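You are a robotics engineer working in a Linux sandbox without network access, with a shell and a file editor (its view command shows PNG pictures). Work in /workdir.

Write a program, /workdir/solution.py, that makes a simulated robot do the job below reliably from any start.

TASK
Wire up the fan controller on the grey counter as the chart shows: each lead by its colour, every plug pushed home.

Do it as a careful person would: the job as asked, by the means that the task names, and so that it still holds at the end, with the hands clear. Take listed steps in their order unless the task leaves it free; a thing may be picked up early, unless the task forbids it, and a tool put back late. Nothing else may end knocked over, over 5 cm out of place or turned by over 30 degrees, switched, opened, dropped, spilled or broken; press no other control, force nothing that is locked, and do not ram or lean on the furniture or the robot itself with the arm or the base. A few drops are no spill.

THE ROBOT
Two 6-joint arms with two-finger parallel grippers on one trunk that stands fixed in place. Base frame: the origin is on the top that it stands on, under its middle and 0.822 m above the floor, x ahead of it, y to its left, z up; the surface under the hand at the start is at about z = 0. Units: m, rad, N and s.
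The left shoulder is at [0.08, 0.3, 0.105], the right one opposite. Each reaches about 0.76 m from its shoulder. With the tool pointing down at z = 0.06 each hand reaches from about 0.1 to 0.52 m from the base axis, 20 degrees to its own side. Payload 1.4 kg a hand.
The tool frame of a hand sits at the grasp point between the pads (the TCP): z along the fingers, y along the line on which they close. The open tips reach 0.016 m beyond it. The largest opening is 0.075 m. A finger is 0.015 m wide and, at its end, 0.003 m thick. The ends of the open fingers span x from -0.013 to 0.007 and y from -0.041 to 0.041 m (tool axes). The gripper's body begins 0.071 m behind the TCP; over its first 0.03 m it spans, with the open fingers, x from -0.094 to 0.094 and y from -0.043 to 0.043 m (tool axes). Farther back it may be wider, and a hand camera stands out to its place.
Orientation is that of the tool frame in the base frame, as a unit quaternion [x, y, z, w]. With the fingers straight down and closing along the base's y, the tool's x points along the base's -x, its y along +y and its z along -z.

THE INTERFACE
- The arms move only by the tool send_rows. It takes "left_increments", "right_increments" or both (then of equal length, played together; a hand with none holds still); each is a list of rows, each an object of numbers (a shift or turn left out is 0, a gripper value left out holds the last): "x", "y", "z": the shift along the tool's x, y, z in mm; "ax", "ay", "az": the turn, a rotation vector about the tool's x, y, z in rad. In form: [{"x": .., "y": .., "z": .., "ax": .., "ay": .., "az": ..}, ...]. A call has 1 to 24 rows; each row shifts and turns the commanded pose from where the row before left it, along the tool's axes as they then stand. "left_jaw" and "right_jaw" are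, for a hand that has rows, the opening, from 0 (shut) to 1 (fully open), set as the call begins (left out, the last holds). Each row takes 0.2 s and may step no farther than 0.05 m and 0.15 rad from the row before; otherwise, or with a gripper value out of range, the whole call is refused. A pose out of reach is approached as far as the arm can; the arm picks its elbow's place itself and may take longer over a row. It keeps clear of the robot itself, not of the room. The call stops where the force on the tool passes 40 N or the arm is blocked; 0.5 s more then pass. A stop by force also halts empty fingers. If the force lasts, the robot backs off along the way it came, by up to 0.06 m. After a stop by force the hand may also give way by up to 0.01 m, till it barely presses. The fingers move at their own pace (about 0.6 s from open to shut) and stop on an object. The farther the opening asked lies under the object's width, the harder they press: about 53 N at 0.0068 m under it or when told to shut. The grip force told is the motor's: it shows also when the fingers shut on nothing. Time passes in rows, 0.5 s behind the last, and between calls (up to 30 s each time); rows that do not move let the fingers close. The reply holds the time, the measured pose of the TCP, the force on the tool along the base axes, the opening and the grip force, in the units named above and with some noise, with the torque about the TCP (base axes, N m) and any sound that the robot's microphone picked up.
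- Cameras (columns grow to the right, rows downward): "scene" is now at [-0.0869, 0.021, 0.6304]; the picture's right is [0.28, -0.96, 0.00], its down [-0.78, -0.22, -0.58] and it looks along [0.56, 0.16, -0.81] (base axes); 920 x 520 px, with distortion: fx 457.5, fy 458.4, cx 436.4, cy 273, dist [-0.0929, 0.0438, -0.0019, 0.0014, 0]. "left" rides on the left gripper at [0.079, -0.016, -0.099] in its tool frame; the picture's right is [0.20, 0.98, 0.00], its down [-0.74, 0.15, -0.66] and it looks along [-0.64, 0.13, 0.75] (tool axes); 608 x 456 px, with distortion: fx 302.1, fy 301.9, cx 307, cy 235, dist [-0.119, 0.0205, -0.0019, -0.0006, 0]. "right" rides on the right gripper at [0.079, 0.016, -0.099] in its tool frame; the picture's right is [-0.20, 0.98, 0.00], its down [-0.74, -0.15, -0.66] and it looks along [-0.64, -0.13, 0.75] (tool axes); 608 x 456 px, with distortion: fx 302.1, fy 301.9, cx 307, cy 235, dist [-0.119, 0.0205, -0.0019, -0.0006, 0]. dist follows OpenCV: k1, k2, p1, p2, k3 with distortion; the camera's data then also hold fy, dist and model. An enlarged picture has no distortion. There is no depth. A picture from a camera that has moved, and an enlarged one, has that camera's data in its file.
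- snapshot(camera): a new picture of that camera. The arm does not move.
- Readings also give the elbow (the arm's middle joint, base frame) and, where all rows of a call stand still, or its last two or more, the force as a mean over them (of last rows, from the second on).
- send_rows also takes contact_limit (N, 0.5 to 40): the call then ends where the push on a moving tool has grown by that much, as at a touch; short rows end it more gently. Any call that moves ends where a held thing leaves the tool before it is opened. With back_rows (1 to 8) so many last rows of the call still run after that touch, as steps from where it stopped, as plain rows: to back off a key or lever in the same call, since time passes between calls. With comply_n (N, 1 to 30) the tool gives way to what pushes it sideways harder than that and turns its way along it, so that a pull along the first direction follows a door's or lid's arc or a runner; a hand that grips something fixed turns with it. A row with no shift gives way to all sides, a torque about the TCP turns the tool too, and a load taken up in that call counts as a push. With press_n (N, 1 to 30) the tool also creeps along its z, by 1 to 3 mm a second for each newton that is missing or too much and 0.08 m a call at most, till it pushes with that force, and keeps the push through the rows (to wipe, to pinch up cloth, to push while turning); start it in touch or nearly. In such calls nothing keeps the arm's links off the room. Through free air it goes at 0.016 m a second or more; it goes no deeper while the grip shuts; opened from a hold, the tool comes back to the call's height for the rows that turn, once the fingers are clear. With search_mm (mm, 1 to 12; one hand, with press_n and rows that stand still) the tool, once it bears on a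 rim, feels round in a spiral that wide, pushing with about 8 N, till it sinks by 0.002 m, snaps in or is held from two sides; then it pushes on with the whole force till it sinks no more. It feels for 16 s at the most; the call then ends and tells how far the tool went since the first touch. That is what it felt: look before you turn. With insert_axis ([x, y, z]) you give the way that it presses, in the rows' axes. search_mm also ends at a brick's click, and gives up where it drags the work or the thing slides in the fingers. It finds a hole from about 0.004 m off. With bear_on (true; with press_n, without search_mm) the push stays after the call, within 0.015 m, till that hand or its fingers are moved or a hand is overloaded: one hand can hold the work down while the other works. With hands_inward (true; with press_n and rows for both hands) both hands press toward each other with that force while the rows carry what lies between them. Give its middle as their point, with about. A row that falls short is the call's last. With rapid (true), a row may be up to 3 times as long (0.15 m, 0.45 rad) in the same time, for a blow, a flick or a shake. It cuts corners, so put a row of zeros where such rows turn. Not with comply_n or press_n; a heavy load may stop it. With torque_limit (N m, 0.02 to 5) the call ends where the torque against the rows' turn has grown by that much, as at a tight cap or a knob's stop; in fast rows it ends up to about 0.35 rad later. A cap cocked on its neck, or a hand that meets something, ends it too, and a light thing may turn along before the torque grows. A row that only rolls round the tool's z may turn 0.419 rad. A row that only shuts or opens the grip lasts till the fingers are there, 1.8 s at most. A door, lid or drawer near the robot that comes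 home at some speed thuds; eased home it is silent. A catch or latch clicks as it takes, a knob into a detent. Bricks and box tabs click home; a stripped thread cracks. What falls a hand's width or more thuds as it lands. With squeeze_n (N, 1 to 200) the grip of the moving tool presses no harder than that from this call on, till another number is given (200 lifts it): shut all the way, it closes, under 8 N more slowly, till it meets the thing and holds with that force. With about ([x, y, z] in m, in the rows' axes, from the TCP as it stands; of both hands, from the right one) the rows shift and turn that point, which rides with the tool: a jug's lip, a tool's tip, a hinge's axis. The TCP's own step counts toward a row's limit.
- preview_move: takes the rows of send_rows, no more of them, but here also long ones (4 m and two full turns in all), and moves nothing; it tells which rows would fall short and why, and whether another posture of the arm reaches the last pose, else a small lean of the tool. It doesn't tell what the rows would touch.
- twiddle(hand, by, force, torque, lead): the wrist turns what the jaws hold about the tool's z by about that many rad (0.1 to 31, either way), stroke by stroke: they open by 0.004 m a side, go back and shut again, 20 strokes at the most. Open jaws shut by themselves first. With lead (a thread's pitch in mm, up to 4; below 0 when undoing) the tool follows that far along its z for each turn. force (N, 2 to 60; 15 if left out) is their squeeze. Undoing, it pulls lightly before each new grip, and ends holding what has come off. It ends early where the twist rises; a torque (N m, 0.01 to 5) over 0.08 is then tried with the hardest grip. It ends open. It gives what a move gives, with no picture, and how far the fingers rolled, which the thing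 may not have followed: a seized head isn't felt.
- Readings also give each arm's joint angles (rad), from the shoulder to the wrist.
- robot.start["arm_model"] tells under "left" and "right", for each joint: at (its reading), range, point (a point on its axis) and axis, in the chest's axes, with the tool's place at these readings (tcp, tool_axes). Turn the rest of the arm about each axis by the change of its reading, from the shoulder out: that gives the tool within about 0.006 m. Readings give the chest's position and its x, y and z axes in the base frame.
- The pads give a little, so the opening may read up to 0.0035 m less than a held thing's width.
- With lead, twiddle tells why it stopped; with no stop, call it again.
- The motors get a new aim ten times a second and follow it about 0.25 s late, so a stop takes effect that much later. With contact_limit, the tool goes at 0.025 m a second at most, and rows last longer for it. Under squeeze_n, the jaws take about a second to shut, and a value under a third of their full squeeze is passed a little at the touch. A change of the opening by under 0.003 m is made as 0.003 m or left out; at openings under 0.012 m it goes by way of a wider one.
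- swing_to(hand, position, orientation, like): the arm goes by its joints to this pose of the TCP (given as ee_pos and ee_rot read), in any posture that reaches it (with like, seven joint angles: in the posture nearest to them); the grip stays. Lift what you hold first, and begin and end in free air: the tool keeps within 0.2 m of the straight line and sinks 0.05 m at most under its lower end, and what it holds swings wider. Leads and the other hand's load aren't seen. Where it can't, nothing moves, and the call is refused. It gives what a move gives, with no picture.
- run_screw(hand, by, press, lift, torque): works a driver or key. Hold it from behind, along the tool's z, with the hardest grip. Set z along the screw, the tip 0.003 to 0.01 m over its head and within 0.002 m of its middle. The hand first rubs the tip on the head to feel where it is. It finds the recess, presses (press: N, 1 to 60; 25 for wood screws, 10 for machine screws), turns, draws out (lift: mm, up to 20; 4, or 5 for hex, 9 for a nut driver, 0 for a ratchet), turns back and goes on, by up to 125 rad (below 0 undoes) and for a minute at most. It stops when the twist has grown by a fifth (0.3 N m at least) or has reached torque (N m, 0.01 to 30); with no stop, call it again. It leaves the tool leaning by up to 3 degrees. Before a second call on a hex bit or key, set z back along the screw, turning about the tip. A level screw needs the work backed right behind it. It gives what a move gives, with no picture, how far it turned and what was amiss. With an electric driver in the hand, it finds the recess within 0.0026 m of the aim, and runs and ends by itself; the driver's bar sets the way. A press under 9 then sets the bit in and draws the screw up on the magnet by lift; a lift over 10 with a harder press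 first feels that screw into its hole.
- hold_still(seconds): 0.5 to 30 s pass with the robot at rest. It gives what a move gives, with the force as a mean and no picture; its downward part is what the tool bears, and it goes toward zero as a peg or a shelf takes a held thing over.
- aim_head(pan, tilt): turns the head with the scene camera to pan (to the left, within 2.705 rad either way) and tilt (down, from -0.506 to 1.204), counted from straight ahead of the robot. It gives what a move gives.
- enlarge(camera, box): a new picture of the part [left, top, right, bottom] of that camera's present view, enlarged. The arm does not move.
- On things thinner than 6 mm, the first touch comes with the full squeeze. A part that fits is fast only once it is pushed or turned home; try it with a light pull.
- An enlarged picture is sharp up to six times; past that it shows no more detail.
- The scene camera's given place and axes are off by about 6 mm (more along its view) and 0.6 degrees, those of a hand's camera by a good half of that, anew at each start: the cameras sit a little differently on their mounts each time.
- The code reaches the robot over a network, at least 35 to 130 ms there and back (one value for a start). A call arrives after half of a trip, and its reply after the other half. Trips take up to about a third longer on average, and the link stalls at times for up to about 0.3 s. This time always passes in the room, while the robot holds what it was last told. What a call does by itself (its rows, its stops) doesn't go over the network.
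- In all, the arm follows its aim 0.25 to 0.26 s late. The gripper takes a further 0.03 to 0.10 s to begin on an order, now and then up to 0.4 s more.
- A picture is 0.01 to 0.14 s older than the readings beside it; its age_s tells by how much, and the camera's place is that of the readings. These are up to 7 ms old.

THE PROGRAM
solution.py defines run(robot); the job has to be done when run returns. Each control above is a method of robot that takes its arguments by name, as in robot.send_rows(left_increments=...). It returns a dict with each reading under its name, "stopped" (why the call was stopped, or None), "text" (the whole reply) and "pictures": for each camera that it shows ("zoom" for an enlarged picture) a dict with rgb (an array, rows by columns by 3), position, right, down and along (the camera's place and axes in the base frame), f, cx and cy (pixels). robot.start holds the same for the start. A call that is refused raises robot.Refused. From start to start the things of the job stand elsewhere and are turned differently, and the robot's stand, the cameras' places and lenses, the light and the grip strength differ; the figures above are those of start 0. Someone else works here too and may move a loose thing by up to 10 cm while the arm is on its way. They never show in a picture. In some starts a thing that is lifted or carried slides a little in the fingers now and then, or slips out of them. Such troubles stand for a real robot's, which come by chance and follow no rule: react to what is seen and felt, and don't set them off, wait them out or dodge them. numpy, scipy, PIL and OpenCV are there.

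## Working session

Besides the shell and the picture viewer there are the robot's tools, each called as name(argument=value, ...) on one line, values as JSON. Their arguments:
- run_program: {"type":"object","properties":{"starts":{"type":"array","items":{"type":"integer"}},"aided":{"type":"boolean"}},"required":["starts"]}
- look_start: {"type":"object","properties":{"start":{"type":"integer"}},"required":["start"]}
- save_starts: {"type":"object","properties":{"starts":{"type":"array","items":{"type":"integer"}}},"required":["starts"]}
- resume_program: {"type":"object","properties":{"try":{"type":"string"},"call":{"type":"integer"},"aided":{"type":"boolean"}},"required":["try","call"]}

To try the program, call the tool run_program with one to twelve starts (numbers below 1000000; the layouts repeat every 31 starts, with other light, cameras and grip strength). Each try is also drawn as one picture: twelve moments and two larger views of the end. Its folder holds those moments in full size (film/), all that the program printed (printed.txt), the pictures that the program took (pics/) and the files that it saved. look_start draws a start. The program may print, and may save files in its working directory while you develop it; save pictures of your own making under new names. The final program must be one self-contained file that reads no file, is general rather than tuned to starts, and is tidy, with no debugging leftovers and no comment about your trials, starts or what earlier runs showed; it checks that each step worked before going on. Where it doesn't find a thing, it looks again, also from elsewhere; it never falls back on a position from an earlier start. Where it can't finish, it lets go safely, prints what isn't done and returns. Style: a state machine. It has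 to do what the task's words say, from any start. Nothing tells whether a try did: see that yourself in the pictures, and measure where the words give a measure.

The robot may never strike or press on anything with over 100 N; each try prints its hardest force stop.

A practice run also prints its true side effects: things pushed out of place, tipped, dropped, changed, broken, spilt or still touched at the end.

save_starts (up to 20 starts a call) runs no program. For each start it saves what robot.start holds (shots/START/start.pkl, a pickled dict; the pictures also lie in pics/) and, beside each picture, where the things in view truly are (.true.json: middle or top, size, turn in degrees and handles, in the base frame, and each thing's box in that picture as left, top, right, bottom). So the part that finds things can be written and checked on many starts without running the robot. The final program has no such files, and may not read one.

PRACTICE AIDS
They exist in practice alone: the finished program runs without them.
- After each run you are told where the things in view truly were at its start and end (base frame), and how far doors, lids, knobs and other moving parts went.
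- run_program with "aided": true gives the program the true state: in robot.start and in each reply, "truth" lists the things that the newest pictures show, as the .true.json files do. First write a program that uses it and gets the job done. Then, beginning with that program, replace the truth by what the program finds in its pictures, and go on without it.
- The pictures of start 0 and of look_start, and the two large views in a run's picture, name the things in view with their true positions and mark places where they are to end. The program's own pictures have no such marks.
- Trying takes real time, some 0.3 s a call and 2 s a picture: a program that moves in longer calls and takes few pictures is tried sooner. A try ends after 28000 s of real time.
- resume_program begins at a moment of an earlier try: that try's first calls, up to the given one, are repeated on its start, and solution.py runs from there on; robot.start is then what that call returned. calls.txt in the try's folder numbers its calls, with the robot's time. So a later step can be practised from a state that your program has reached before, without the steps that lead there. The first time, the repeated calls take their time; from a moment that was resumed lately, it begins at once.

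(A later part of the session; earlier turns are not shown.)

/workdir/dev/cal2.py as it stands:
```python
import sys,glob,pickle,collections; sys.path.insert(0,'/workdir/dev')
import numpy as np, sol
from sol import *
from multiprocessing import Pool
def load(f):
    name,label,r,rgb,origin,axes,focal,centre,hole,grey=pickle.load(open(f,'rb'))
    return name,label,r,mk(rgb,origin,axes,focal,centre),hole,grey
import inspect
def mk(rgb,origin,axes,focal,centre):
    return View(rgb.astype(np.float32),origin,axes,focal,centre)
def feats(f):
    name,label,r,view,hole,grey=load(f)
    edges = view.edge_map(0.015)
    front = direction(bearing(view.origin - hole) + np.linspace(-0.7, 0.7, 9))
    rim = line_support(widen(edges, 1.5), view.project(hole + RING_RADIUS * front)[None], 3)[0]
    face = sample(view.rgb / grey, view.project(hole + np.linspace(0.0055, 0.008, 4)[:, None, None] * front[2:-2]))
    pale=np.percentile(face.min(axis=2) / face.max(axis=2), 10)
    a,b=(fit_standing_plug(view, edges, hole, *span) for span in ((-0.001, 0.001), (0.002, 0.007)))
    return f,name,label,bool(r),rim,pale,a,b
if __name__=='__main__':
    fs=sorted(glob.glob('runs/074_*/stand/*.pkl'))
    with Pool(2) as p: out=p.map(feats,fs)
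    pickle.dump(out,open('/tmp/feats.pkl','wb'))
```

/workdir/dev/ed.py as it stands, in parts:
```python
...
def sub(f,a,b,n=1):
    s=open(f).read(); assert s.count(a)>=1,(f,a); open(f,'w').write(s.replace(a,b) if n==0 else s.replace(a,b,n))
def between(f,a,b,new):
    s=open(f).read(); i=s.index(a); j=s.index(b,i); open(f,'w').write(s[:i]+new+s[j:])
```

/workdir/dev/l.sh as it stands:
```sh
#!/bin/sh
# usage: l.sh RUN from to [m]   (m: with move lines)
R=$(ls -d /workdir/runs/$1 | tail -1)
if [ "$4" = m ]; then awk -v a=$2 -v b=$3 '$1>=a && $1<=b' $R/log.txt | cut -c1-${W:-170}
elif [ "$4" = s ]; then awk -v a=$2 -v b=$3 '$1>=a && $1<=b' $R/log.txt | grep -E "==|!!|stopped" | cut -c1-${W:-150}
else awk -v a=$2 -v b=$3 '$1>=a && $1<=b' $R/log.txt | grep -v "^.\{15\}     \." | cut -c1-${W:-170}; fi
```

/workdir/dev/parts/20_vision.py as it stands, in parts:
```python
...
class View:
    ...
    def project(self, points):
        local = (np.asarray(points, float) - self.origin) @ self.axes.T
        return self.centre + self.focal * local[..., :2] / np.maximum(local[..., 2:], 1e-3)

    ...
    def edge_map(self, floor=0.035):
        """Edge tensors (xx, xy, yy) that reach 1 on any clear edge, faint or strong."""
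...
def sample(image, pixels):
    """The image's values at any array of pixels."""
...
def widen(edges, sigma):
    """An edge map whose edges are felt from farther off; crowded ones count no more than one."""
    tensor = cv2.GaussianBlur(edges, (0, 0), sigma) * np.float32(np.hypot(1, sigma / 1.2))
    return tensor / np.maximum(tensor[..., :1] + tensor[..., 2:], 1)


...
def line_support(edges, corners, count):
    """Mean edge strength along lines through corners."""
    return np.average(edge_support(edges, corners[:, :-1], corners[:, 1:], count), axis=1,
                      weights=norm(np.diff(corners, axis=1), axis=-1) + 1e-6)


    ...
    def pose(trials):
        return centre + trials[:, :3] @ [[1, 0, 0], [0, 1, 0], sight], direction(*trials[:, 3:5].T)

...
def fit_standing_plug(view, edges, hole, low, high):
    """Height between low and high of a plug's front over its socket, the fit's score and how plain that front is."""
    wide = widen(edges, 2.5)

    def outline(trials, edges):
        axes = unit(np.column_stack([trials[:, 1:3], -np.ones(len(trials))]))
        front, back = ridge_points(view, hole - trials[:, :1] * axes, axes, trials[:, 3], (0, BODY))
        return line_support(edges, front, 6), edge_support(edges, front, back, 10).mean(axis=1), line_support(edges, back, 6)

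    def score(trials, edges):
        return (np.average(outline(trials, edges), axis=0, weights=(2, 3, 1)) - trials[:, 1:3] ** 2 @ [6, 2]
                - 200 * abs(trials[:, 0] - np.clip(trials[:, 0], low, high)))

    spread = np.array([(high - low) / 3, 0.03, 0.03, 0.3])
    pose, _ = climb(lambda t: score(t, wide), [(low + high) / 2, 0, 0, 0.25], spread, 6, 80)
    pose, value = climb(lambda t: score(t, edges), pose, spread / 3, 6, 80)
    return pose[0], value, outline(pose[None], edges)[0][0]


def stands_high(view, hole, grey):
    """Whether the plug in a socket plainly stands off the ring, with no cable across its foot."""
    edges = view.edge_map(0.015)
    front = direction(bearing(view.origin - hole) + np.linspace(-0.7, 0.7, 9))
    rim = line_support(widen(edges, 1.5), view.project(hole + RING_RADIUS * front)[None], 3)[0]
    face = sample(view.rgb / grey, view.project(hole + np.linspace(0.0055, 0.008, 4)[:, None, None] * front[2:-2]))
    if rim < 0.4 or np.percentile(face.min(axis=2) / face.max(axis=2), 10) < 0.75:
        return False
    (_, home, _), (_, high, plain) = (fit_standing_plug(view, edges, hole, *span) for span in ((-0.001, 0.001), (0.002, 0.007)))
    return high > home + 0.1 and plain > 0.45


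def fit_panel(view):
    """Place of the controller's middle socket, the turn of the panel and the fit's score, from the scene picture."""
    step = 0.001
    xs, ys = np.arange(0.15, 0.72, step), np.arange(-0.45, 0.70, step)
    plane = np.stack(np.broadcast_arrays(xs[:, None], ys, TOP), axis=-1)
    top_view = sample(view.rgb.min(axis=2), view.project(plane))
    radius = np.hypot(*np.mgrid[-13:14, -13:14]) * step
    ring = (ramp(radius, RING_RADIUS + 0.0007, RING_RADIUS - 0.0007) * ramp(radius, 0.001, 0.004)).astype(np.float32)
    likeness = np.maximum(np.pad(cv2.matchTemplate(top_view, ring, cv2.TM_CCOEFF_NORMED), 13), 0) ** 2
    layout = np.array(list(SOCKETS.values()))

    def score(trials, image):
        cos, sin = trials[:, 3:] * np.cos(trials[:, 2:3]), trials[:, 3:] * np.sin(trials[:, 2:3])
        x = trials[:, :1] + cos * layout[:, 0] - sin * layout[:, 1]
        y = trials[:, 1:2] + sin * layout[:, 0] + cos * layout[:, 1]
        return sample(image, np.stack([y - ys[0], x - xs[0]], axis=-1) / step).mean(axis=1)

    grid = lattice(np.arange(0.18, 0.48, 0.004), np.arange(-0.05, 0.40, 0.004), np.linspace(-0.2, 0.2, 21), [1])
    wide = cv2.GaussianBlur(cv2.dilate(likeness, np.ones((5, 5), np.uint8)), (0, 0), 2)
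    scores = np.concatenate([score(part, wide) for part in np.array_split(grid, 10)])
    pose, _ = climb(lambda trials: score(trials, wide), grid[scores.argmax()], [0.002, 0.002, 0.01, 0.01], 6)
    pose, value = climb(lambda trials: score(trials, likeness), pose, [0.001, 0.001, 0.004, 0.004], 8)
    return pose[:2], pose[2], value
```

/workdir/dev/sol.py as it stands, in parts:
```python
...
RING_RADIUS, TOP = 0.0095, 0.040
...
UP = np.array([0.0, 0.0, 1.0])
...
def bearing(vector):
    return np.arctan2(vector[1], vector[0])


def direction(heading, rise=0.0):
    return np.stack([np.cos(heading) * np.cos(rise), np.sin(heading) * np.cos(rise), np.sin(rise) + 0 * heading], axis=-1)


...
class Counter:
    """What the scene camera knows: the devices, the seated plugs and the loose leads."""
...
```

View /workdir/view/m0.png

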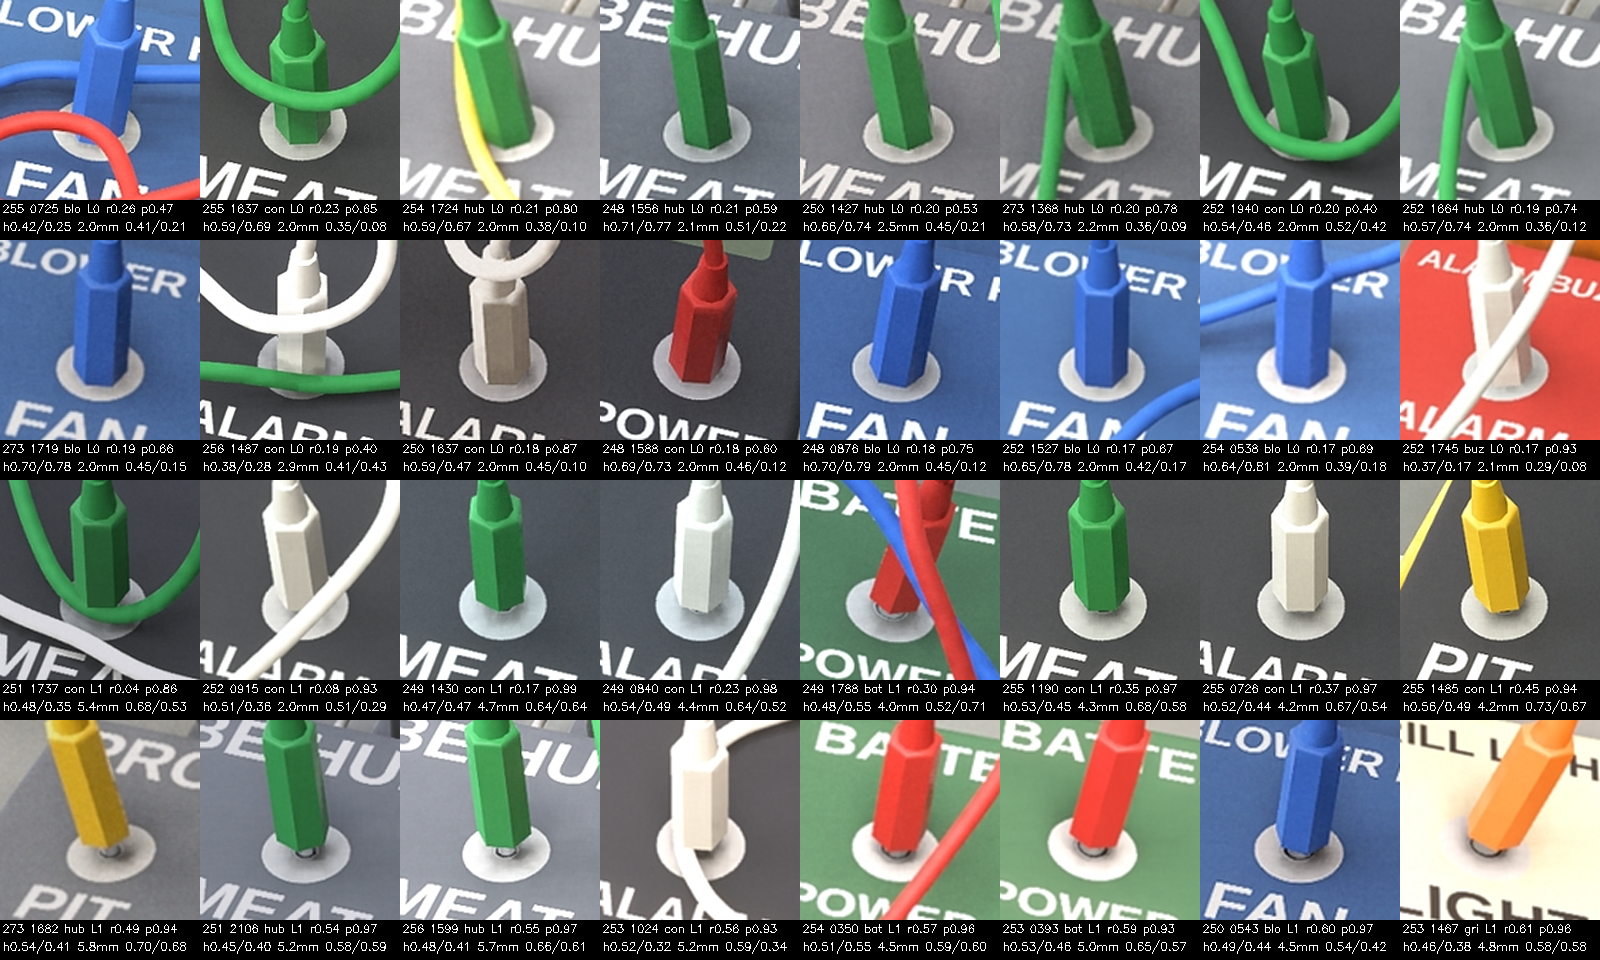

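```bash
cd /workdir && cat > /tmp/a.py <<'E'
import pickle,numpy as np
rows=pickle.load(open('/tmp/gap.pkl','rb'))
g=np.array([r[0] for r in rows]); o=[r[1] for r in rows]
L=np.array([x[2] for x in o]); rim=np.array([x[4] for x in o]); pale=np.array([x[5] for x in o]); home=np.array([x[6][1] for x in o]); high=np.array([x[7][1] for x in o]); plain=np.array([x[7][2] for x in o])
for gt in (0.3,0.35,0.4,0.45):
  for m,p in ((0.1,0.45),(0.05,0.45),(0.05,0.4),(0.03,0.4),(0,0.4),(0,0.45)):
    r=(g>gt)|((rim>0.4)&(pale>0.75)&(high>home+m)&(plain>p))
    print(gt,m,p,'miss',(L&~r).sum(),'fa',(~L&r).sum())
k=~L&(rim>0.4)&(pale>0.75); print(np.sort((high-home)[k])[-10:].round(2)); print(np.sort(plain[k])[-10:].round(2)); i=np.argsort(np.minimum(high-home,plain-0.35)[k])[-5:]; print((high-home)[k][i],plain[k][i])
E
python /tmp/a.py
```

```text
0.3 0.1 0.45 miss 3 fa 0
0.3 0.05 0.45 miss 2 fa 0
0.3 0.05 0.4 miss 2 fa 0
0.3 0.03 0.4 miss 2 fa 0
0.3 0 0.4 miss 2 fa 0
0.3 0 0.45 miss 2 fa 0
0.35 0.1 0.45 miss 20 fa 0
0.35 0.05 0.45 miss 7 fa 0
0.35 0.05 0.4 miss 7 fa 0
0.35 0.03 0.4 miss 2 fa 0
0.35 0 0.4 miss 2 fa 0
0.35 0 0.45 miss 2 fa 0
0.4 0.1 0.45 miss 23 fa 0
0.4 0.05 0.45 miss 7 fa 0
0.4 0.05 0.4 miss 7 fa 0
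0.4 0.03 0.4 miss 2 fa 0
0.4 0 0.4 miss 2 fa 0
0.4 0 0.45 miss 2 fa 0
0.45 0.1 0.45 miss 23 fa 0
0.45 0.05 0.45 miss 7 fa 0
0.45 0.05 0.4 miss 7 fa 0
0.45 0.03 0.4 miss 2 fa 0
0.45 0 0.4 miss 2 fa 0
0.45 0 0.45 miss 2 fa 0
[-0.01 -0.01 -0.01 -0.   -0.    0.    0.    0.    0.01  0.01]
[0.33 0.33 0.33 0.33 0.33 0.34 0.34 0.34 0.34 0.34]
[-0.08958183 -0.11710556 -0.07890934 -0.08469602 -0.10070749] [0.23281288 0.30745644 0.23448131 0.2362567  0.27872636]
```

```bash
cd /workdir && cat > /tmp/e.py <<'E'
import sys; sys.path.insert(0,'dev')
from ed import *
between(V,'def stands_high','def fit_panel','''def gap_darkness(view, hole, grey):
    """How dark (0 to 1) a gap shows between a standing plug and the ring in front of it."""
    toward, along = direction(bearing(view.origin - hole)), np.arange(-0.004, 0.0056, 0.00025)
    points = hole + along[:, None, None] * toward + np.linspace(-0.0025, 0.0025, 11)[:, None] * np.cross(UP, toward)
    value = sample(view.rgb / grey, view.project(points)).max(axis=2)
    banks = np.minimum(np.maximum.accumulate(value), np.maximum.accumulate(value[::-1])[::-1])
    return np.percentile((1 - value / np.maximum(banks, 1e-3))[along > -0.001].max(axis=0), 70)


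def stands_high(view, hole, grey):
    """Whether the plug in a socket stands off the ring: the hole shows under it, or its outline lies too high."""
    if gap_darkness(view, hole, grey) > 0.38:
        return True
    edges = view.edge_map(0.015)
    front = direction(bearing(view.origin - hole) + np.linspace(-0.7, 0.7, 9))
    rim = line_support(widen(edges, 1.5), view.project(hole + RING_RADIUS * front)[None], 3)[0]
    face = sample(view.rgb / grey, view.project(hole + np.linspace(0.0055, 0.008, 4)[:, None, None] * front[2:-2]))
    if rim < 0.4 or np.percentile(face.min(axis=2) / np.maximum(face.max(axis=2), 1e-3), 10) < 0.75:
        return False  # a cable lies across its foot
    (home, _), (high, plain) = (fit_standing_plug(view, edges, hole, *span) for span in ((-0.001, 0.001), (0.002, 0.007)))
    return high > home + 0.02 and plain > 0.42


''')
sub(V,'''"""Height between low and high of a plug's front over its socket, the fit's score and how plain that front is."""''','''"""How well a plug fits whose front is between low and high over its socket, and how plain that front is."""''')
sub(V,'return pose[0], value, outline(pose[None], edges)[0][0]','return value, outline(pose[None], edges)[0][0]')
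E
cat dev/ed.py; python /tmp/e.py; sh dev/build.sh; cat > /tmp/a.py <<'E'
import sys; sys.path.insert(0,'/workdir/dev')
from cal2 import *
def one(f):
    name,label,r,view,hole,grey=load(f); return label,bool(stands_high(view,hole,grey))
with Pool(2) as p: print(collections.Counter(p.map(one,sorted(glob.glob('runs/074_*/stand/*.pkl')))))
E
python /tmp/a.py; grep -n "stands_high" -A16 dev/parts/20_vision.py | head -30
```

```text
H,K,V,A,W,J=['/workdir/dev/parts/'+n for n in ('00_head.py','10_kin.py','20_vision.py','30_arm.py','40_world.py','50_job.py')]; D='/workdir/dev/dbg.py'
def sub(f,a,b,n=1):
    s=open(f).read(); assert s.count(a)>=1,(f,a); open(f,'w').write(s.replace(a,b) if n==0 else s.replace(a,b,n))
def between(f,a,b,new):
    s=open(f).read(); i=s.index(a); j=s.index(b,i); open(f,'w').write(s[:i]+new+s[j:])
Counter({(False, False): 1435, (True, True): 164, (True, False): 2})
481:def stands_high(view, hole, grey):
482-    """Whether the plug in a socket stands off the ring: the hole shows under it, or its outline lies too high."""
483-    if gap_darkness(view, hole, grey) > 0.38:
484-        return True
485-    edges = view.edge_map(0.015)
486-    front = direction(bearing(view.origin - hole) + np.linspace(-0.7, 0.7, 9))
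487-    rim = line_support(widen(edges, 1.5), view.project(hole + RING_RADIUS * front)[None], 3)[0]
488-    face = sample(view.rgb / grey, view.project(hole + np.linspace(0.0055, 0.008, 4)[:, None, None] * front[2:-2]))
489-    if rim < 0.4 or np.percentile(face.min(axis=2) / np.maximum(face.max(axis=2), 1e-3), 10) < 0.75:
490-        return False  # a cable lies across its foot
491-    (home, _), (high, plain) = (fit_standing_plug(view, edges, hole, *span) for span in ((-0.001, 0.001), (0.002, 0.007)))
492-    return high > home + 0.02 and plain > 0.42
493-
494-
495-def fit_panel(view):
496-    """Place of the controller's middle socket, the turn of the panel and the fit's score, from the scene picture."""
497-    step = 0.001
```

```bash
cd /workdir && cat dev/sum.sh dev/m.sh; grep -n "reseat" -B3 -A28 runs/074_start251/log.txt | cut -c1-170 | head -60
```

```text
#!/bin/sh
# one line per attempt: sum.sh RUN [from to]
R=$(ls -d /workdir/runs/$1 | tail -1)
awk -v a=${2:-0} -v b=${3:-99999} '$1>=a && $1<=b' $R/log.txt | python3 -c "
import sys,re
prev='';out='';held=''
for l in sys.stdin:
    w=l.split(); n=w[0]
    if re.search(r'  held \d',l): m=re.findall(r'-?[\d.]+',l.split('held')[1]); held='%.0f/%.0f/%.0f'%(float(m[1]),float(m[2]),float(m[4]))
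    if '== pick' in l or '== tug' in l:
        m=re.search(r'(?:pick|tug) (\w+) (\w+) (\w+) (\w+) at \[(.*?)\] cost ([-\d.]+) tilt (\S+) roll (\S+) flip (\d)(.*)',l); p=[int(float(v)) for v in m[5].split()]
        rest=re.findall(r'-?\d+',m[10].replace('.',' '))
        out+='\n%s %s %s.%s %s (%d,%d) c%s t%s%s%s%s'%(n,m[1][:3],m[2][:3],m[3][:3],m[4][0].upper(),p[0],p[1],m[6],m[7],' r'+m[8] if m[8]!='0' else '',' F'*int(m[9]),' ->(%s,%s)@%s'%(rest[0],rest[1],rest[3]) if rest else '')+' TUG'*('== tug' in l)
    elif '== stand' in l: out+=' '+held
    elif '== withdraw' in l: out+=' w'
    elif '== carry' in l: out+=' c'
    elif '== search' in l: out+='\n%s search'%n
    elif '== release' in l: out+=' OK'
    elif '!!' in l: out+=' !'+l.split('!!')[1].replace('Setback','').replace(' the ',' ').strip()[:32]
    elif 'stopped in row' in l and 'force' in l: out+=' [stop%s]'%n
print(out)"
#!/bin/sh
W=170 sh /workdir/dev/l.sh $1 $2 $3 m | sed -E 's/^ *([0-9]+) +[0-9]+ +[0-9]+ +/\1 /; s/\[.stops so far[^N]*N.,?\]?//; s/ +/ /g; s/\. send_ //; s/\[ /[/g; s/squeeze_n/sq/; s/left_|right_//; s/ w 1[01]\.[0-9] *$//; s/out of reach, approached as far as the arm can//' | cut -c1-${W:-120}
310- 282  379  389      . send_ r 18  p [ 217.2 -498.2  252.4] F [ 0.7 -0.3  0.4] w 20.1 
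311- 283  380  389      . swing r 0  p [ 216.8 -498.3  252.2] F [ 0.4 -0.3  0.4] w 20.1 
312- 289  380  394   high battery POWER label True seen True
313: 289  380  394 == reseat red battery POWER right
314- 290  386  395      . send_ r 24 {'right_jaw': 0.373} p [ 481.  -109.8  123.3] F [-1.8 -1.1  0.1] w 27.9 
315- 291  388  395      . send_ r 2 {'right_jaw': 0.373} p [474.8 -80.3 123.7] F [-1.4 -0.9 -0.4] w 27.9 
316- 292  389  396      . send_ r 5  p [486.8 -80.7 112.7] F [-1.4 -0.8 -0.5] w 27.9 
317- 293  390  396      . send_ r 4  p [492.8 -75.1 104.1] F [-1.9 -0.4  0.8] w 27.9 
318- 294  392  397      . send_ r 4  p [499.3 -71.8  95.2] F [-1.3 -1.3 -0.4] w 27.9 
319- 295  393  397      . send_ r 4  p [504.5 -69.5  87.6] F [-0.5 -0.7  1.1] w 27.9 
320- 296  395  398      . send_ r 5  p [508.4 -65.4  76.2] F [-1.  -0.7  0.8] w 27.9 
321- 297  396  399      . send_ r 2  p [508.5 -65.6  76.2] F [-0.8 -0.6  0. ] w 27.9 
322- 298  398  400      . send_ r 4 {'squeeze_n': 200, 'right_jaw': 0.0} p [508.9 -65.8  76.2] F [-2.3 -1.9  0.4] w 9.6 
323- 299  398  401   held 0.99 [ 22.9 -10.5  -0.1] [ 37.8  -1.5 -16.8]
324- 300  398  402 == push red battery POWER right
325- 301  399  403      . send_ r 2  p [509.4 -66.2  76. ] F [-4.4 -2.7  2. ] w 9.6 
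326- 302  400  403      . send_ r 2  p [509.5 -66.4  75.7] F [-2.8 -0.6  4.1] w 9.6 
327- 303  401  404      . send_ r 2  p [510.7 -65.9  75.2] F [-2.  -1.9  9.5] w 9.6 
328- 304  401  405   held 0.96 [ 22.6 -10.2  -0. ] [ 40.   -1.5 -16.4]
329- 304  401  405   ring 0.74 moved [0.5 0.1 1.3] to_hole [-2.5 -1.   5.1] plug [3.7 3.6]
330- 304  401  405   sunk [3.6 0.2] F 9.1 travel 15.5 
331- 305  404  407      . send_ r 10  p [510.4 -67.4  74.5] F [-0.6  1.1  5. ] w 9.6 
332- 306  406  408      . send_ r 5  p [510.7 -66.9  74.1] F [-2.3 -1.7 13. ] w 9.6 
333- 307  408  409      . send_ r 7  p [508.7 -67.2  72.8] F [ 0.1  0.1 11.6] w 9.6 
334- 308  408  410   held 0.96 [ 22.4 -10.2  -0. ] [ 41.   -1.5 -16.1]
335- 308  408  410   ring 0.73 moved [-1.5 -1.2 -2.7] to_hole [-1.6 -0.6  4.7] plug [4.4 4.1]
336- 308  408  410   sunk [3.7 0.2] F 11.2 travel 21.5 
337- 309  409  411      . send_ r 3  p [508.8 -66.3  72.5] F [-1.  -0.3 15.9] w 9.6 
338- 310  411  412      . send_ r 5  p [508.5 -67.3  71.3] F [-2.2 -0.6 16.4] w 9.6 
339- 311  412  413      . send_ r 2  p [508.2 -67.2  70.9] F [-2.5 -2.3 18.5] w 9.6 
340- 312  412  414   held 0.98 [ 22.3 -10.2  -0. ] [ 41.7  -1.5 -16.2]
341- 312  412  414   ring 0.73 moved [-0.8 -0.1 -1.7] to_hole [-1.8 -0.7  4.8] plug [4.7 4.2]
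--
1927-1724 2312 2038      . swing l 0  p [105.8 682.3 240.7] F [-0.3 -1.4 -0.5] w 20.1 
1928-1737 2312 2046   high controller MEAT label True seen False
1929-1738 2312 2047   high hub MEAT label True seen True
1930:1738 2312 2047 == reseat green controller MEAT left
1931-1739 2319 2048      . send_ l 24 {'left_jaw': 0.373} p [293.3 220.5 158.4] F [-1.1  0.4 -0.7] w 27.9 
1932-1740 2320 2049      . send_ l 3 {'left_jaw': 0.373} p [300.3 195.3 132.7] F [ 0.2 -0.6  0.3] w 27.9 
1933-1741 2322 2049      . send_ l 6  p [315.8 188.6 122.7] F [-0.1 -0.3  1.4] w 27.9 
1934-1742 2324 2050      . send_ l 4  p [317.  187.4 111.2] F [-0.1  1.3  0.7] w 27.9 
1935-1743 2325 2050      . send_ l 4  p [321.5 186.8 100. ] F [-0.7  0.   0.1] w 27.9 
1936-1744 2326 2051      . send_ l 4  p [323.9 184.6  91.3] F [0.3 0.1 0.5] w 27.9 
1937-1745 2328 2052      . send_ l 4  p [329.2 183.6  80.8] F [-0.2  0.2  1.2] w 27.9 
1938-1746 2329 2053      . send_ l 2  p [329.6 184.1  80.3] F [-1.5  0.3  0. ] w 27.9 
1939-1747 2330 2054      . send_ l 4 {'squeeze_n': 200, 'left_jaw': 0.0} p [330.  183.8  80.5] F [-1.2 -0.9  1.2] w 9.9 
1940-1748 2330 2056   held 0.73 [25.3 -4.6 -0. ] [ 24.7  -0.5 -28. ]
1941-1748 2330 2056   held 0.73 [25.3 -4.6 -0. ] [ 24.7  -0.5 -27.9]
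1942-1749 2330 2058 == push green controller MEAT left
1943-1750 2333 2059      . send_ l 2  p [329.9 183.7  80.2] F [-1.4 -0.3  6.6] w 9.9 
1944-1751 2334 2061      . send_ l 5  p [329.2 183.3  79.9] F [-0.5 -0.3  8.2] w 9.9 
1945-1752 2335 2063      . send_ l 3  p [328.7 183.   78.4] F [-0.4 -0.1 12.7] w 9.9 
1946-1753 2335 2064   held 0.68 [25.3 -4.6 -0.1] [ 25.2  -0.1 -28.2]
1947-1753 2335 2064   ring 0.15 moved [-0.8 -1.4 -1.9] to_hole [ 0.8 -0.8  6.9] plug [ 0.4 -0.6]
1948-1753 2335 2064   sunk [9.8 1. ] F 11.5 travel 20.0 
1949-1754 2338 2066      . send_ l 4  p [328.  182.8  77.5] F [-1.3  0.3 16.4] w 9.9 
1950-1755 2339 2067      . send_ l 3  p [327.7 183.1  75.8] F [-1.2  1.1 16.5] w 9.9 
1951-1756 2340 2068      . send_ l 2  p [327.8 183.8  74.4] F [-1.5  0.3 19.4] w 9.9 
1952-1757 2340 2069   held 0.72 [25.9 -4.2 -0.1] [ 26.7  -0.2 -28.5]
1953-1757 2340 2069   ring 0.16 moved [ 0.7 10.  -4.3] to_hole [4.4 9.4 9. ] plug [ 1.7 -1.1]
```

```bash
cd /workdir && W=130 sh dev/m.sh 074_start251 312 400 | grep -v "^[0-9]* send\|^[0-9]* r " | head -90; sh dev/sum.sh 074_start251 300 1100
```

```text
312 held 0.98 [22.3 -10.2 -0. ] [41.7 -1.5 -16.2]
312 ring 0.73 moved [-0.8 -0.1 -1.7] to_hole [-1.8 -0.7 4.8] plug [4.7 4.2]
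312 sunk [3.7 0.2] F 18.1 travel 27.5 
316 held 0.97 [22.2 -10.2 -0. ] [42.2 -1.4 -16.3]
316 ring 0.72 moved [-2.2 0.2 -3.9] to_hole [-1.6 -0.6 4.7] plug [5. 4.3]
316 sunk [3.7 0.2] F 22.4 travel 33.5 
320 held 0.95 [22. -10.2 -0. ] [43.3 -1.5 -15.9]
320 ring 0.73 moved [-0.3 -1.3 -4.6] to_hole [-1.9 -0.7 4.9] plug [5.4 4.4]
320 sunk [3.7 0.1] F 22.6 travel 39.5 
324 held 0.91 [21.5 -9.8 -0.1] [44.6 -1.3 -15.8]
324 ring 0.79 moved [-0.5 0.1 -0.5] to_hole [-3.5 -1.4 5.1] plug [5.7 4.5]
324 sunk [3.2 0.2] F 27.5 travel 45.5 
324 == withdraw red battery POWER right
326 !! Setback the plug has left the fingers
326 == recover red battery POWER right
328 == survey red battery POWER right
330 . swing r 0 p [216.2 -498.2 251.7] F [0. -0.5 1.1] w 20.1 
335 plugs red [(0.84, [591, -14, 6], -54, 0)]
335 == search red battery POWER right
340 plugs red [(1.0, [584, -27, 5], -45, 0)]
340 == tug red battery POWER right at [446. -35. 2.] cost 2.55 tilt 0 roll 0 flip 0 (array([286.4, -134.4, 2. ]), 96)
342 cable []
344 cable []
350 !! Setback the fingers missed the cable, or took another with it
350 == recover red battery POWER right
352 == survey red battery POWER right
354 . swing r 0 p [213. -493.9 250.7] F [-0.3 0.8 -1.7] w 20.1 
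359 plugs red [(0.85, [592, -14, 6], -57, 0)]
359 == search red battery POWER right
364 plugs red [(0.86, [557, -42, 46], -54, 0)]
364 == tug red battery POWER right at [454. -57. 2.] cost 2.29 tilt 0 roll 0 flip 1 (array([332.6, -77.8, 2. ]), 84)
367 cable [[20.0, -24.0], [28.0, -10.0]]
369 cable []
375 !! Setback the fingers missed the cable, or took another with it
375 == recover red battery POWER right
377 == survey red battery POWER right
380 . swing r 0 p [212.8 -495.6 250.2] F [-0.8 0.9 -0.9] w 20.1 
385 plugs red [(0.85, [592, -14, 6], -57, 0)]
385 == search red battery POWER right
390 plugs red [(0.87, [560, -41, 43], -54, 0)]
392 . swing r 0 p [214.3 -492.9 250.3] F [-0.5 1.1 -1.5] w 20.1 
392 == tug red battery POWER left at [441. -12. 2.] cost 2.34 tilt -14 roll 0 flip 0 (array([371.1, -40. , 2. ]), 57)
393 l 24 {'jaw': 0.267} p [300.7 273.1 155.6] F [-0.6 0.1 -1. ] w 20.1 
394 l 16 {'jaw': 0.267} p [433.1 2.9 67.1] F [-0.7 -0.4 0.3] w 20.1 
395 cable []
396 l 6 {'contact_limit': 15, 'jaw': 0.267} p [443.2 -14.9 34.8] F [1.2 -1.7 -0.5] w 20.1 
397 cable []
398 l 3 {'contact_limit': 15, 'jaw': 0.267} p [440.1 -14. 27.6] F [2.5 -1.1 0.7] w 20.1 
399 l 1 p [439.5 -13.4 23.1] F [2.3 -2. -0.3] w 20.1 
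400 l 1 p [439.3 -12.3 19.7] F [2.7 -1.9 0.2] w 20.1 
 w !plug has left fingers
335 search
340 red bat.POW R (446,-35) c2.55 t0 ->(286,4)@4 TUG !fingers missed cable, or took an
359 search
364 red bat.POW R (454,-57) c2.29 t0 F ->(332,6)@8 TUG !fingers missed cable, or took an
385 search
392 red bat.POW L (441,-12) c2.34 t-14 ->(371,1)@2 TUG !fingers missed cable, or took an
413 search
418 red bat.POW R (447,-36) c2.71 t-14 F ->(319,-61)@2 TUG !fingers missed cable, or took an
440 search
447 red bat.POW L (428,-26) c2.39 t-14 ->(351,5)@1 TUG !fingers missed cable, or took an
468 search
473 red bat.POW R (424,-45) c2.42 t-14 F ->(335,9)@4 TUG !fingers missed cable, or took an
494 search
514 red bat.POW R (430,-2) c3.36 t-14 F ->(327,-42)@2 TUG !fingers missed cable, or took an
535 search
555 red bat.POW R (459,-93) c3.87 t-14 F ->(300,2)@2 TUG
589 red bat.POW R (400,-72) c0.66 t2 19/-1/88 20/-5/58 21/-4/38 c OK
690 blu con.FAN L (260,295) c0.65 t32 20/-6/57 22/-5/25 c OK
764 blu blo.FAN L (239,306) c1.03 t2 20/2/73 18/3/39 c OK
855 whi con.ALA L (276,-79) c1.26 t-29 ->(225,25)@105
893 whi con.ALA L (229,22) c0.71 t2 21/-1/90 22/-2/56 23/-5/22 c OK
1004 whi buz.ALA R (336,-83) c1.41 t-29 ->(250,-100)@-149
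1041 whi buz.ALA L (254,-100) c1.03 t13
1044 whi buz.ALA L (254,-100) c1.08 t2 22/1/91 21/-1/58
```

```bash
cd /workdir && for s in 248 249 250 251 252 253 254 255 256 273; do echo "-- $s"; awk '/== reseat/{p=1; printf "%s %s %s %s:",$1,$6,$7,$8; next} p&&/== /{printf " %s",$5; if($5=="release"||$5=="recover"){p=0; print ""}}' runs/074_start$s/log.txt; done
```

```text
-- 248
403 red battery POWER: push confirm release
681 blue blower FAN: push confirm release
963 white buzzer ALARM: push confirm release
1558 yellow controller PIT: push confirm release
1599 yellow hub PIT: push confirm release
-- 249
840 white controller ALARM: push confirm release
1645 green controller MEAT: push confirm release
1798 red battery POWER: push withdraw aim enter push confirm release
1877 blue controller FAN: push withdraw aim stand recover
-- 250
543 blue blower FAN: push confirm release
923 white buzzer ALARM: push confirm release
-- 251
289 red battery POWER: push withdraw recover
1738 green controller MEAT: push sweep carry aim enter push sweep carry aim enter push sweep carry aim enter push confirm release
2222 green hub MEAT: push confirm release
-- 252
1860 white controller ALARM: push withdraw aim enter withdraw aim enter withdraw aim enter push confirm release
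-- 253
636 red battery POWER: push withdraw aim enter withdraw aim enter push confirm release
1208 white controller ALARM: push confirm release
1467 orange grill LIGHT: push confirm release
-- 254
350 red battery POWER: push confirm release
913 white buzzer ALARM: push confirm release
1726 yellow hub PIT: push confirm release
-- 255
924 white controller ALARM: push confirm release
1041 orange battery LIGHT: push confirm release
1190 green controller MEAT: push confirm release
1599 yellow controller PIT: push confirm release
-- 256
1599 green hub MEAT: push confirm release
2025 blue controller FAN: push confirm release
2068 blue blower FAN: push confirm release
2116 yellow hub PIT: push confirm release
-- 273
1682 yellow hub PIT: push confirm release
```

```bash
cd /workdir && cat dev/parts/00_head.py dev/parts/10_kin.py; awk 'length>125{print FILENAME": "FNR": "length}' dev/parts/*.py
```

```text
"""Wires the fan controller: each plug is picked up, stood upright in the fingers and pushed into its socket."""
import re
from contextlib import suppress
from dataclasses import dataclass, replace
from itertools import combinations, pairwise, permutations, product

import cv2
import numpy as np
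from numpy.linalg import norm
from scipy.spatial.transform import Rotation

# The chart, in an order that takes the upper leads first and keeps finished arches of cable behind the working arm.
WIRING = [("red", "controller POWER", "battery POWER"), ("blue", "controller FAN", "blower FAN"),
          ("white", "controller ALARM", "buzzer ALARM"), ("orange", "battery LIGHT", "grill LIGHT"),
          ("green", "controller MEAT", "hub MEAT"), ("yellow", "controller PIT", "hub PIT")]

# The leads: hue range in degrees, and the measures of their plugs.
HUES = {"red": (-14, 12), "orange": (17, 35), "yellow": (39, 76), "green": (115, 160), "blue": (205, 240)}
PIN_LENGTH = {"yellow": 0.014, "green": 0.014, "white": 0.014, "blue": 0.0095, "red": 0.0095, "orange": 0.0095}
PIN_RADIUS = {"yellow": 0.00175, "green": 0.00175, "white": 0.00175, "blue": 0.00275, "red": 0.00275, "orange": 0.00275}
TAPER, TIP_SHARE = 0.0019, 0.55  # the length of a pin's tapered end, and what is left of its radius there
BODY, RADIUS, CORNER_RADIUS, CHAMFER = 0.028, 0.0056, 0.006, 0.00065
BOOT = [(-0.029, 0.0039), (-0.037, 0.0029)]  # two places along the boot, from the body's front, and its radii there
CABLE_RADIUS = 0.002
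LEAD_LENGTH = 0.53  # from tip to tip
TETHER = 0.35  # how far from its seated end a lead's free plug may be taken

# The screwed-down devices, measured from the controller's middle socket: sockets (x, y), blocks (x0, x1, y0, y1, top).
RING_RADIUS, TOP = 0.0095, 0.040
SOCKETS = {
    "controller PIT": (0, 0.1), "controller MEAT": (0, 0.05), "controller ALARM": (0, 0),
    "controller FAN": (0, -0.05), "controller POWER": (0, -0.1),
    "hub PIT": (0.1825, 0.249), "hub MEAT": (0.1825, 0.193), "buzzer ALARM": (0.1825, 0.0705),
    "blower FAN": (0.1825, -0.0595), "battery POWER": (0.1825, -0.1915), "battery LIGHT": (0.1825, -0.2475),
    "grill LIGHT": (0.1825, -0.369)}
CASES = np.array([(-0.034, 0.075, -0.124, 0.124, TOP), (0.149, 0.222, 0.162, 0.279, TOP),
                  (0.149, 0.222, 0.033, 0.107, TOP), (0.149, 0.222, -0.099, -0.018, TOP),
                  (0.149, 0.222, -0.278, -0.160, TOP), (0.149, 0.222, -0.405, -0.331, TOP)])
TABS = np.array([(0.008, 0.032, -0.146, 0.146, 0.005), (0.173, 0.198, -0.427, 0.301, 0.005)])
BACKDROP = np.array([(0.230, 0.290, 0.239, 0.259, 0.135), (0.230, 0.290, 0.183, 0.203, 0.135),  # probes
                     (0.222, 0.262, 0.048, 0.092, 0.07), (0.222, 0.295, -0.138, -0.020, 0.045),  # beacon, blower
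                     (0.220, 0.290, -0.379, -0.359, 0.14), (0.265, 0.325, -0.397, -0.341, 0.135),  # lamp
                     (0.285, 0.400, -0.300, 0.220, 0.50)])  # chart

# The robot: links, joint ranges, and what stands on the counter (base frame).
SIDE = {"left": 1, "right": -1}
UPPER_ARM, FOREARM, FOREARM_BEND, WRIST, HAND = 0.264, 0.2522, 0.2403, 0.074, np.array([0.044, 0.0, 0.166])
JOINT_LOW = np.array([-2.58, -1.535, 0.55, -1.535, -1.535, -2.059])
JOINT_HIGH = np.array([2.58, 2.059, 3.054, 1.535, 1.535, 2.059])
WRIST_STIFFNESS = np.array([13.0, 11.0, 9.0])
JOINT_LAG = np.array([2.0, 5.0, 4.0, 9.0, 9.0, 8.0]) / 1000  # how far friction leaves a joint behind its command
PARK = {"left": np.array([1.45, 0.25, 1.1, 1.3, 0.0, 0.0]), "right": np.array([-0.9, -0.2, 1.5, 1.4, 0.0, 0.0])}
ROBOT_FEET = np.array([(0.0, 0.125, 0.24, 0.36, 0.165), (0.0, 0.125, -0.36, -0.24, 0.165),
                       (0.02, 0.10, 0.20, 0.40, 0.02), (0.02, 0.10, -0.40, -0.20, 0.02),
                       (-0.10, 0.07, -0.07, 0.07, 0.70)])

# The hand (tool frame): edges of an open finger, balls (x, y, z, radius) that fill a finger and the rest.
FINGER_EDGES = np.array([
    [[0.0045, 0.0373, 0.0158], [-0.0036, 0.0373, 0.0159]], [[-0.0033, 0.0373, 0.0164], [-0.0134, 0.0375, 0.0061]],
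    [[0.0072, 0.0368, 0.0152], [0.0070, 0.0387, -0.0199]], [[0.0072, 0.0402, 0.0144], [0.0069, 0.0442, -0.0069]]])
FINGER_ENDS = np.array(list(product((-0.013, 0.007), (-0.012, 0.012), (0.016,))))  # their corners round a plug
FINGER_BALLS = np.vstack([[(0.001, 0.002, 0.011, 0.004), (0.001, 0.004, -0.020, 0.006), (-0.003, 0.012, -0.050, 0.012)],
                          np.linspace((-0.012, 0.002, 0.001, 0.004), (-0.086, 0.008, -0.068, 0.006), 7)])
HAND_BALLS = np.array([(x, y, -0.092, 0.02) for x in (-0.074, -0.044, -0.012) for y in (-0.023, 0.023)]
                      + [(-0.044, 0, -0.13, 0.04), (-0.044, 0, -0.18, 0.04), (0.04, 0, -0.11, 0.02),
                         (0.088, -0.012, -0.11, 0.02), (0.088, 0.012, -0.11, 0.02)])
PINCH = np.array([0.001, 0.0, 0.011])  # where the pads hold a plug
REACH = 0.0215  # how far the plug's body is to stand out from there
FULL_OPENING, WIDE_OPENING, PICK_OPENING = 0.075, 0.028, 0.020
LIGHT_GRIP, CABLE_GRIP, FIRM_GRIP = 6, 20, 200
LOOKOUT_HEIGHT = 0.18
TOUCH_FORCE, ENTRY_FORCE, HOME_FORCE, GREATEST_FORCE = 4.5, 11, 15, 27
PICK_ANGLES = np.radians([35, 46, 57, 66, 76, 88])  # between the fingers and a plug as it is taken
PICK_TILT = 0.6  # tilted farther, the fingers' backs meet the counter
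PICK_ROLLS, LAY_TILTS = (0, 0.25, -0.25), np.radians([0, 15, -15, 30, -30])
INSERT_TILTS = np.radians(np.arange(11, 37, 3))
STEEPEST_TILT, EASY_LEAN, GREATEST_LEAN = np.radians([40, 34, 60])
PIVOT = np.array([-0.005, 0.0, 0.011])  # about where the rear end of its body lies, on which it turns in a light grip
GREATEST_SWING, PART_SWING, LAST_LEAN = np.radians([48, 35, 15])  # a longer swing is made in parts, lest it overshoot
WALL_SLIDE = 0.003  # how far the tip is drawn up the wall in a swing

# How far off a held plug may be from the expected reach, offset, side, angle and slew.
DOUBT_TAKEN = np.array([0.005, 0.004, 0.001, 0.18, 0.025])
DOUBT_FIRM = np.array([0.0007, 0.0007, 0.001, 0.03, 0.025])
DOUBT_SLIPPED = np.array([0.007, 0.005, 0.001, 0.60, 0.025])

# How far off a socket's ring may be from where it is expected: across the view, along it and in lean.
RING_SOUGHT, RING_ASTRAY = (0.026, 0.015, 0.14), (0.009, 0.015, 0.14)
RING_NEARED, RING_KNOWN = (0.007, 0.006, 0.04), (0.007, 0.002, 0.012)

UP = np.array([0.0, 0.0, 1.0])


class Setback(Exception):
    """A step did not work; the job goes on from a fresh look."""


def unit(vectors):
    return vectors / np.maximum(norm(vectors, axis=-1, keepdims=True), 1e-12)


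def ramp(values, zero, one):
    return np.clip((values - zero) / (one - zero), 0, 1)


def wrap(angle):
    return (angle + np.pi) % (2 * np.pi) - np.pi


def lattice(*values):
    """Every combination of these values, one to a row."""
    return np.stack(np.meshgrid(*values), axis=-1).reshape(-1, len(values))


def bearing(vector):
    return np.arctan2(vector[1], vector[0])


def direction(heading, rise=0.0):
    return np.stack([np.cos(heading) * np.cos(rise), np.sin(heading) * np.cos(rise), np.sin(rise) + 0 * heading], axis=-1)


# --------------------------------------------------------------------------- kinematics

def about(axis, angle):
    """Rotation about the x (0), y (1) or z (2) axis."""
    i, j = (axis + 1) % 3, (axis + 2) % 3
    matrix = np.eye(3)
    matrix[i, i] = matrix[j, j] = np.cos(angle)
    matrix[j, i], matrix[i, j] = np.sin(angle), -np.sin(angle)
    return matrix


def turn_between(start, end):
    """The shortest rotation that takes one direction to another."""
    axis = np.cross(start, end)
    return Rotation.from_rotvec(unit(axis) * np.arctan2(norm(axis), start @ end)).as_matrix()


def tool_axes(heading, tilt):
    """Fingers down with the camera's side toward heading; a positive tilt raises the camera."""
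    return about(2, heading) @ about(1, -tilt) @ about(0, np.pi)


def shoulder(hand):
    return np.array([0.06, 0.3 * SIDE[hand], 0.105])


def forward(hand, joints):
    swing, lift, elbow, pitch, yaw, roll = joints
    reach = sum(length * np.array([np.sin(angle), 0, np.cos(angle)]) for length, angle in (
        (UPPER_ARM, lift), (FOREARM, lift + elbow - FOREARM_BEND), (WRIST, lift + elbow + pitch)))
    axes = about(2, swing) @ about(1, lift + elbow + pitch) @ about(0, yaw) @ about(2, roll)
    return shoulder(hand) + about(2, swing) @ (reach + [0.02, 0, 0]) + axes @ HAND, axes


def inverse(hand, place, axes, spare=0.0):
    """Joint angles for a tool pose, or None unless every joint has that much to spare."""
    wrist = place - axes @ HAND - shoulder(hand)
    swing = bearing(wrist)
    local = about(2, -swing) @ axes
    pitch = np.arctan2(local[0, 2], local[2, 2]) % (2 * np.pi)
    out, up = norm(wrist[:2]) - 0.02 - WRIST * np.sin(pitch), wrist[2] - WRIST * np.cos(pitch)
    cosine = (out ** 2 + up ** 2 - UPPER_ARM ** 2 - FOREARM ** 2) / (2 * UPPER_ARM * FOREARM)
    if abs(cosine) > 1 or norm(wrist[:2]) < 0.07:
        return None
    bend = np.arccos(cosine)
    lift = np.arctan2(out, up) - np.arctan2(FOREARM * np.sin(bend), UPPER_ARM + FOREARM * cosine)
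    joints = np.array([swing, lift, bend + FOREARM_BEND, pitch - lift - bend - FOREARM_BEND,
                       np.arcsin(np.clip(-local[1, 2], -1, 1)), np.arctan2(local[1, 0], local[1, 1])])
    return joints if np.all((joints > JOINT_LOW + spare) & (joints < JOINT_HIGH - spare)) else None


def jacobian(hand, joints, point):
    """How a point of the tool moves with each joint."""
    places = np.array([place + axes @ point for place, axes in (
        forward(hand, joints + 1e-5 * step) for step in np.eye(7, 6))])
    return (places[:6] - places[6]).T / 1e-5


def moved(hand, joints, place):
    """The same arm with its tool at this place, or None; the hand swings outward no more than it must."""
    yaw, roll = np.clip(joints, JOINT_LOW + 0.06, JOINT_HIGH - 0.06)[4:]
    wrist, out = about(0, yaw) @ about(2, roll), (place - shoulder(hand))[:2]
    swing = bearing(out) - np.arcsin(np.clip((wrist @ HAND)[1] / norm(out), -1, 1))
    postures = (inverse(hand, place, about(2, swing) @ about(1, slant) @ wrist, 0.05)
                for slant in joints[1:4].sum() - np.arange(0, 1.6, 0.04))
    return next((posture for posture in postures if posture is not None), None)


def at_height(hand, joints, height):
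    """The same arm with its tool straight above or below, as near to that height as it gets."""
    x, y, z = forward(hand, joints)[0]
    postures = (moved(hand, joints, np.array([x, y, level])) for level in np.linspace(height, z, 8))
    return next((posture for posture in postures if posture is not None), joints)


def steps_through(postures, count):
    """Postures at even steps along the straight lines of the joints through these ones."""
    return [start + (end - start) * part / count for start, end in zip(postures, postures[1:])
            for part in range(count)] + [postures[-1]]


def link_points(hand, joints):
    """Points along the upper arm and the forearm."""
    place, axes = forward(hand, joints)
    elbow = shoulder(hand) + about(2, joints[0]) @ [0.02 + UPPER_ARM * np.sin(joints[1]), 0, UPPER_ARM * np.cos(joints[1])]
    return np.array(steps_through([shoulder(hand), elbow, place - axes @ HAND], 12))


def hand_balls(place, axes, opening):
    """Centres and radii of balls that fill the hand."""
    finger = FINGER_BALLS + [0, opening / 2, 0, 0]
    balls = np.vstack([finger, finger * [1, -1, 1, 1], HAND_BALLS])
    return place + balls[:, :3] @ axes.T, balls[:, 3]


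def block_distance(points, blocks):
    """Distance of each point from the nearest block."""
    low = np.column_stack([blocks[:, 0], blocks[:, 2], -np.ones(len(blocks))])
    outside = np.maximum(low - points[..., None, :], points[..., None, :] - blocks[:, [1, 3, 4]])
    return (norm(np.maximum(outside, 0), axis=-1) + np.minimum(outside.max(axis=-1), 0)).min(axis=-1)
```

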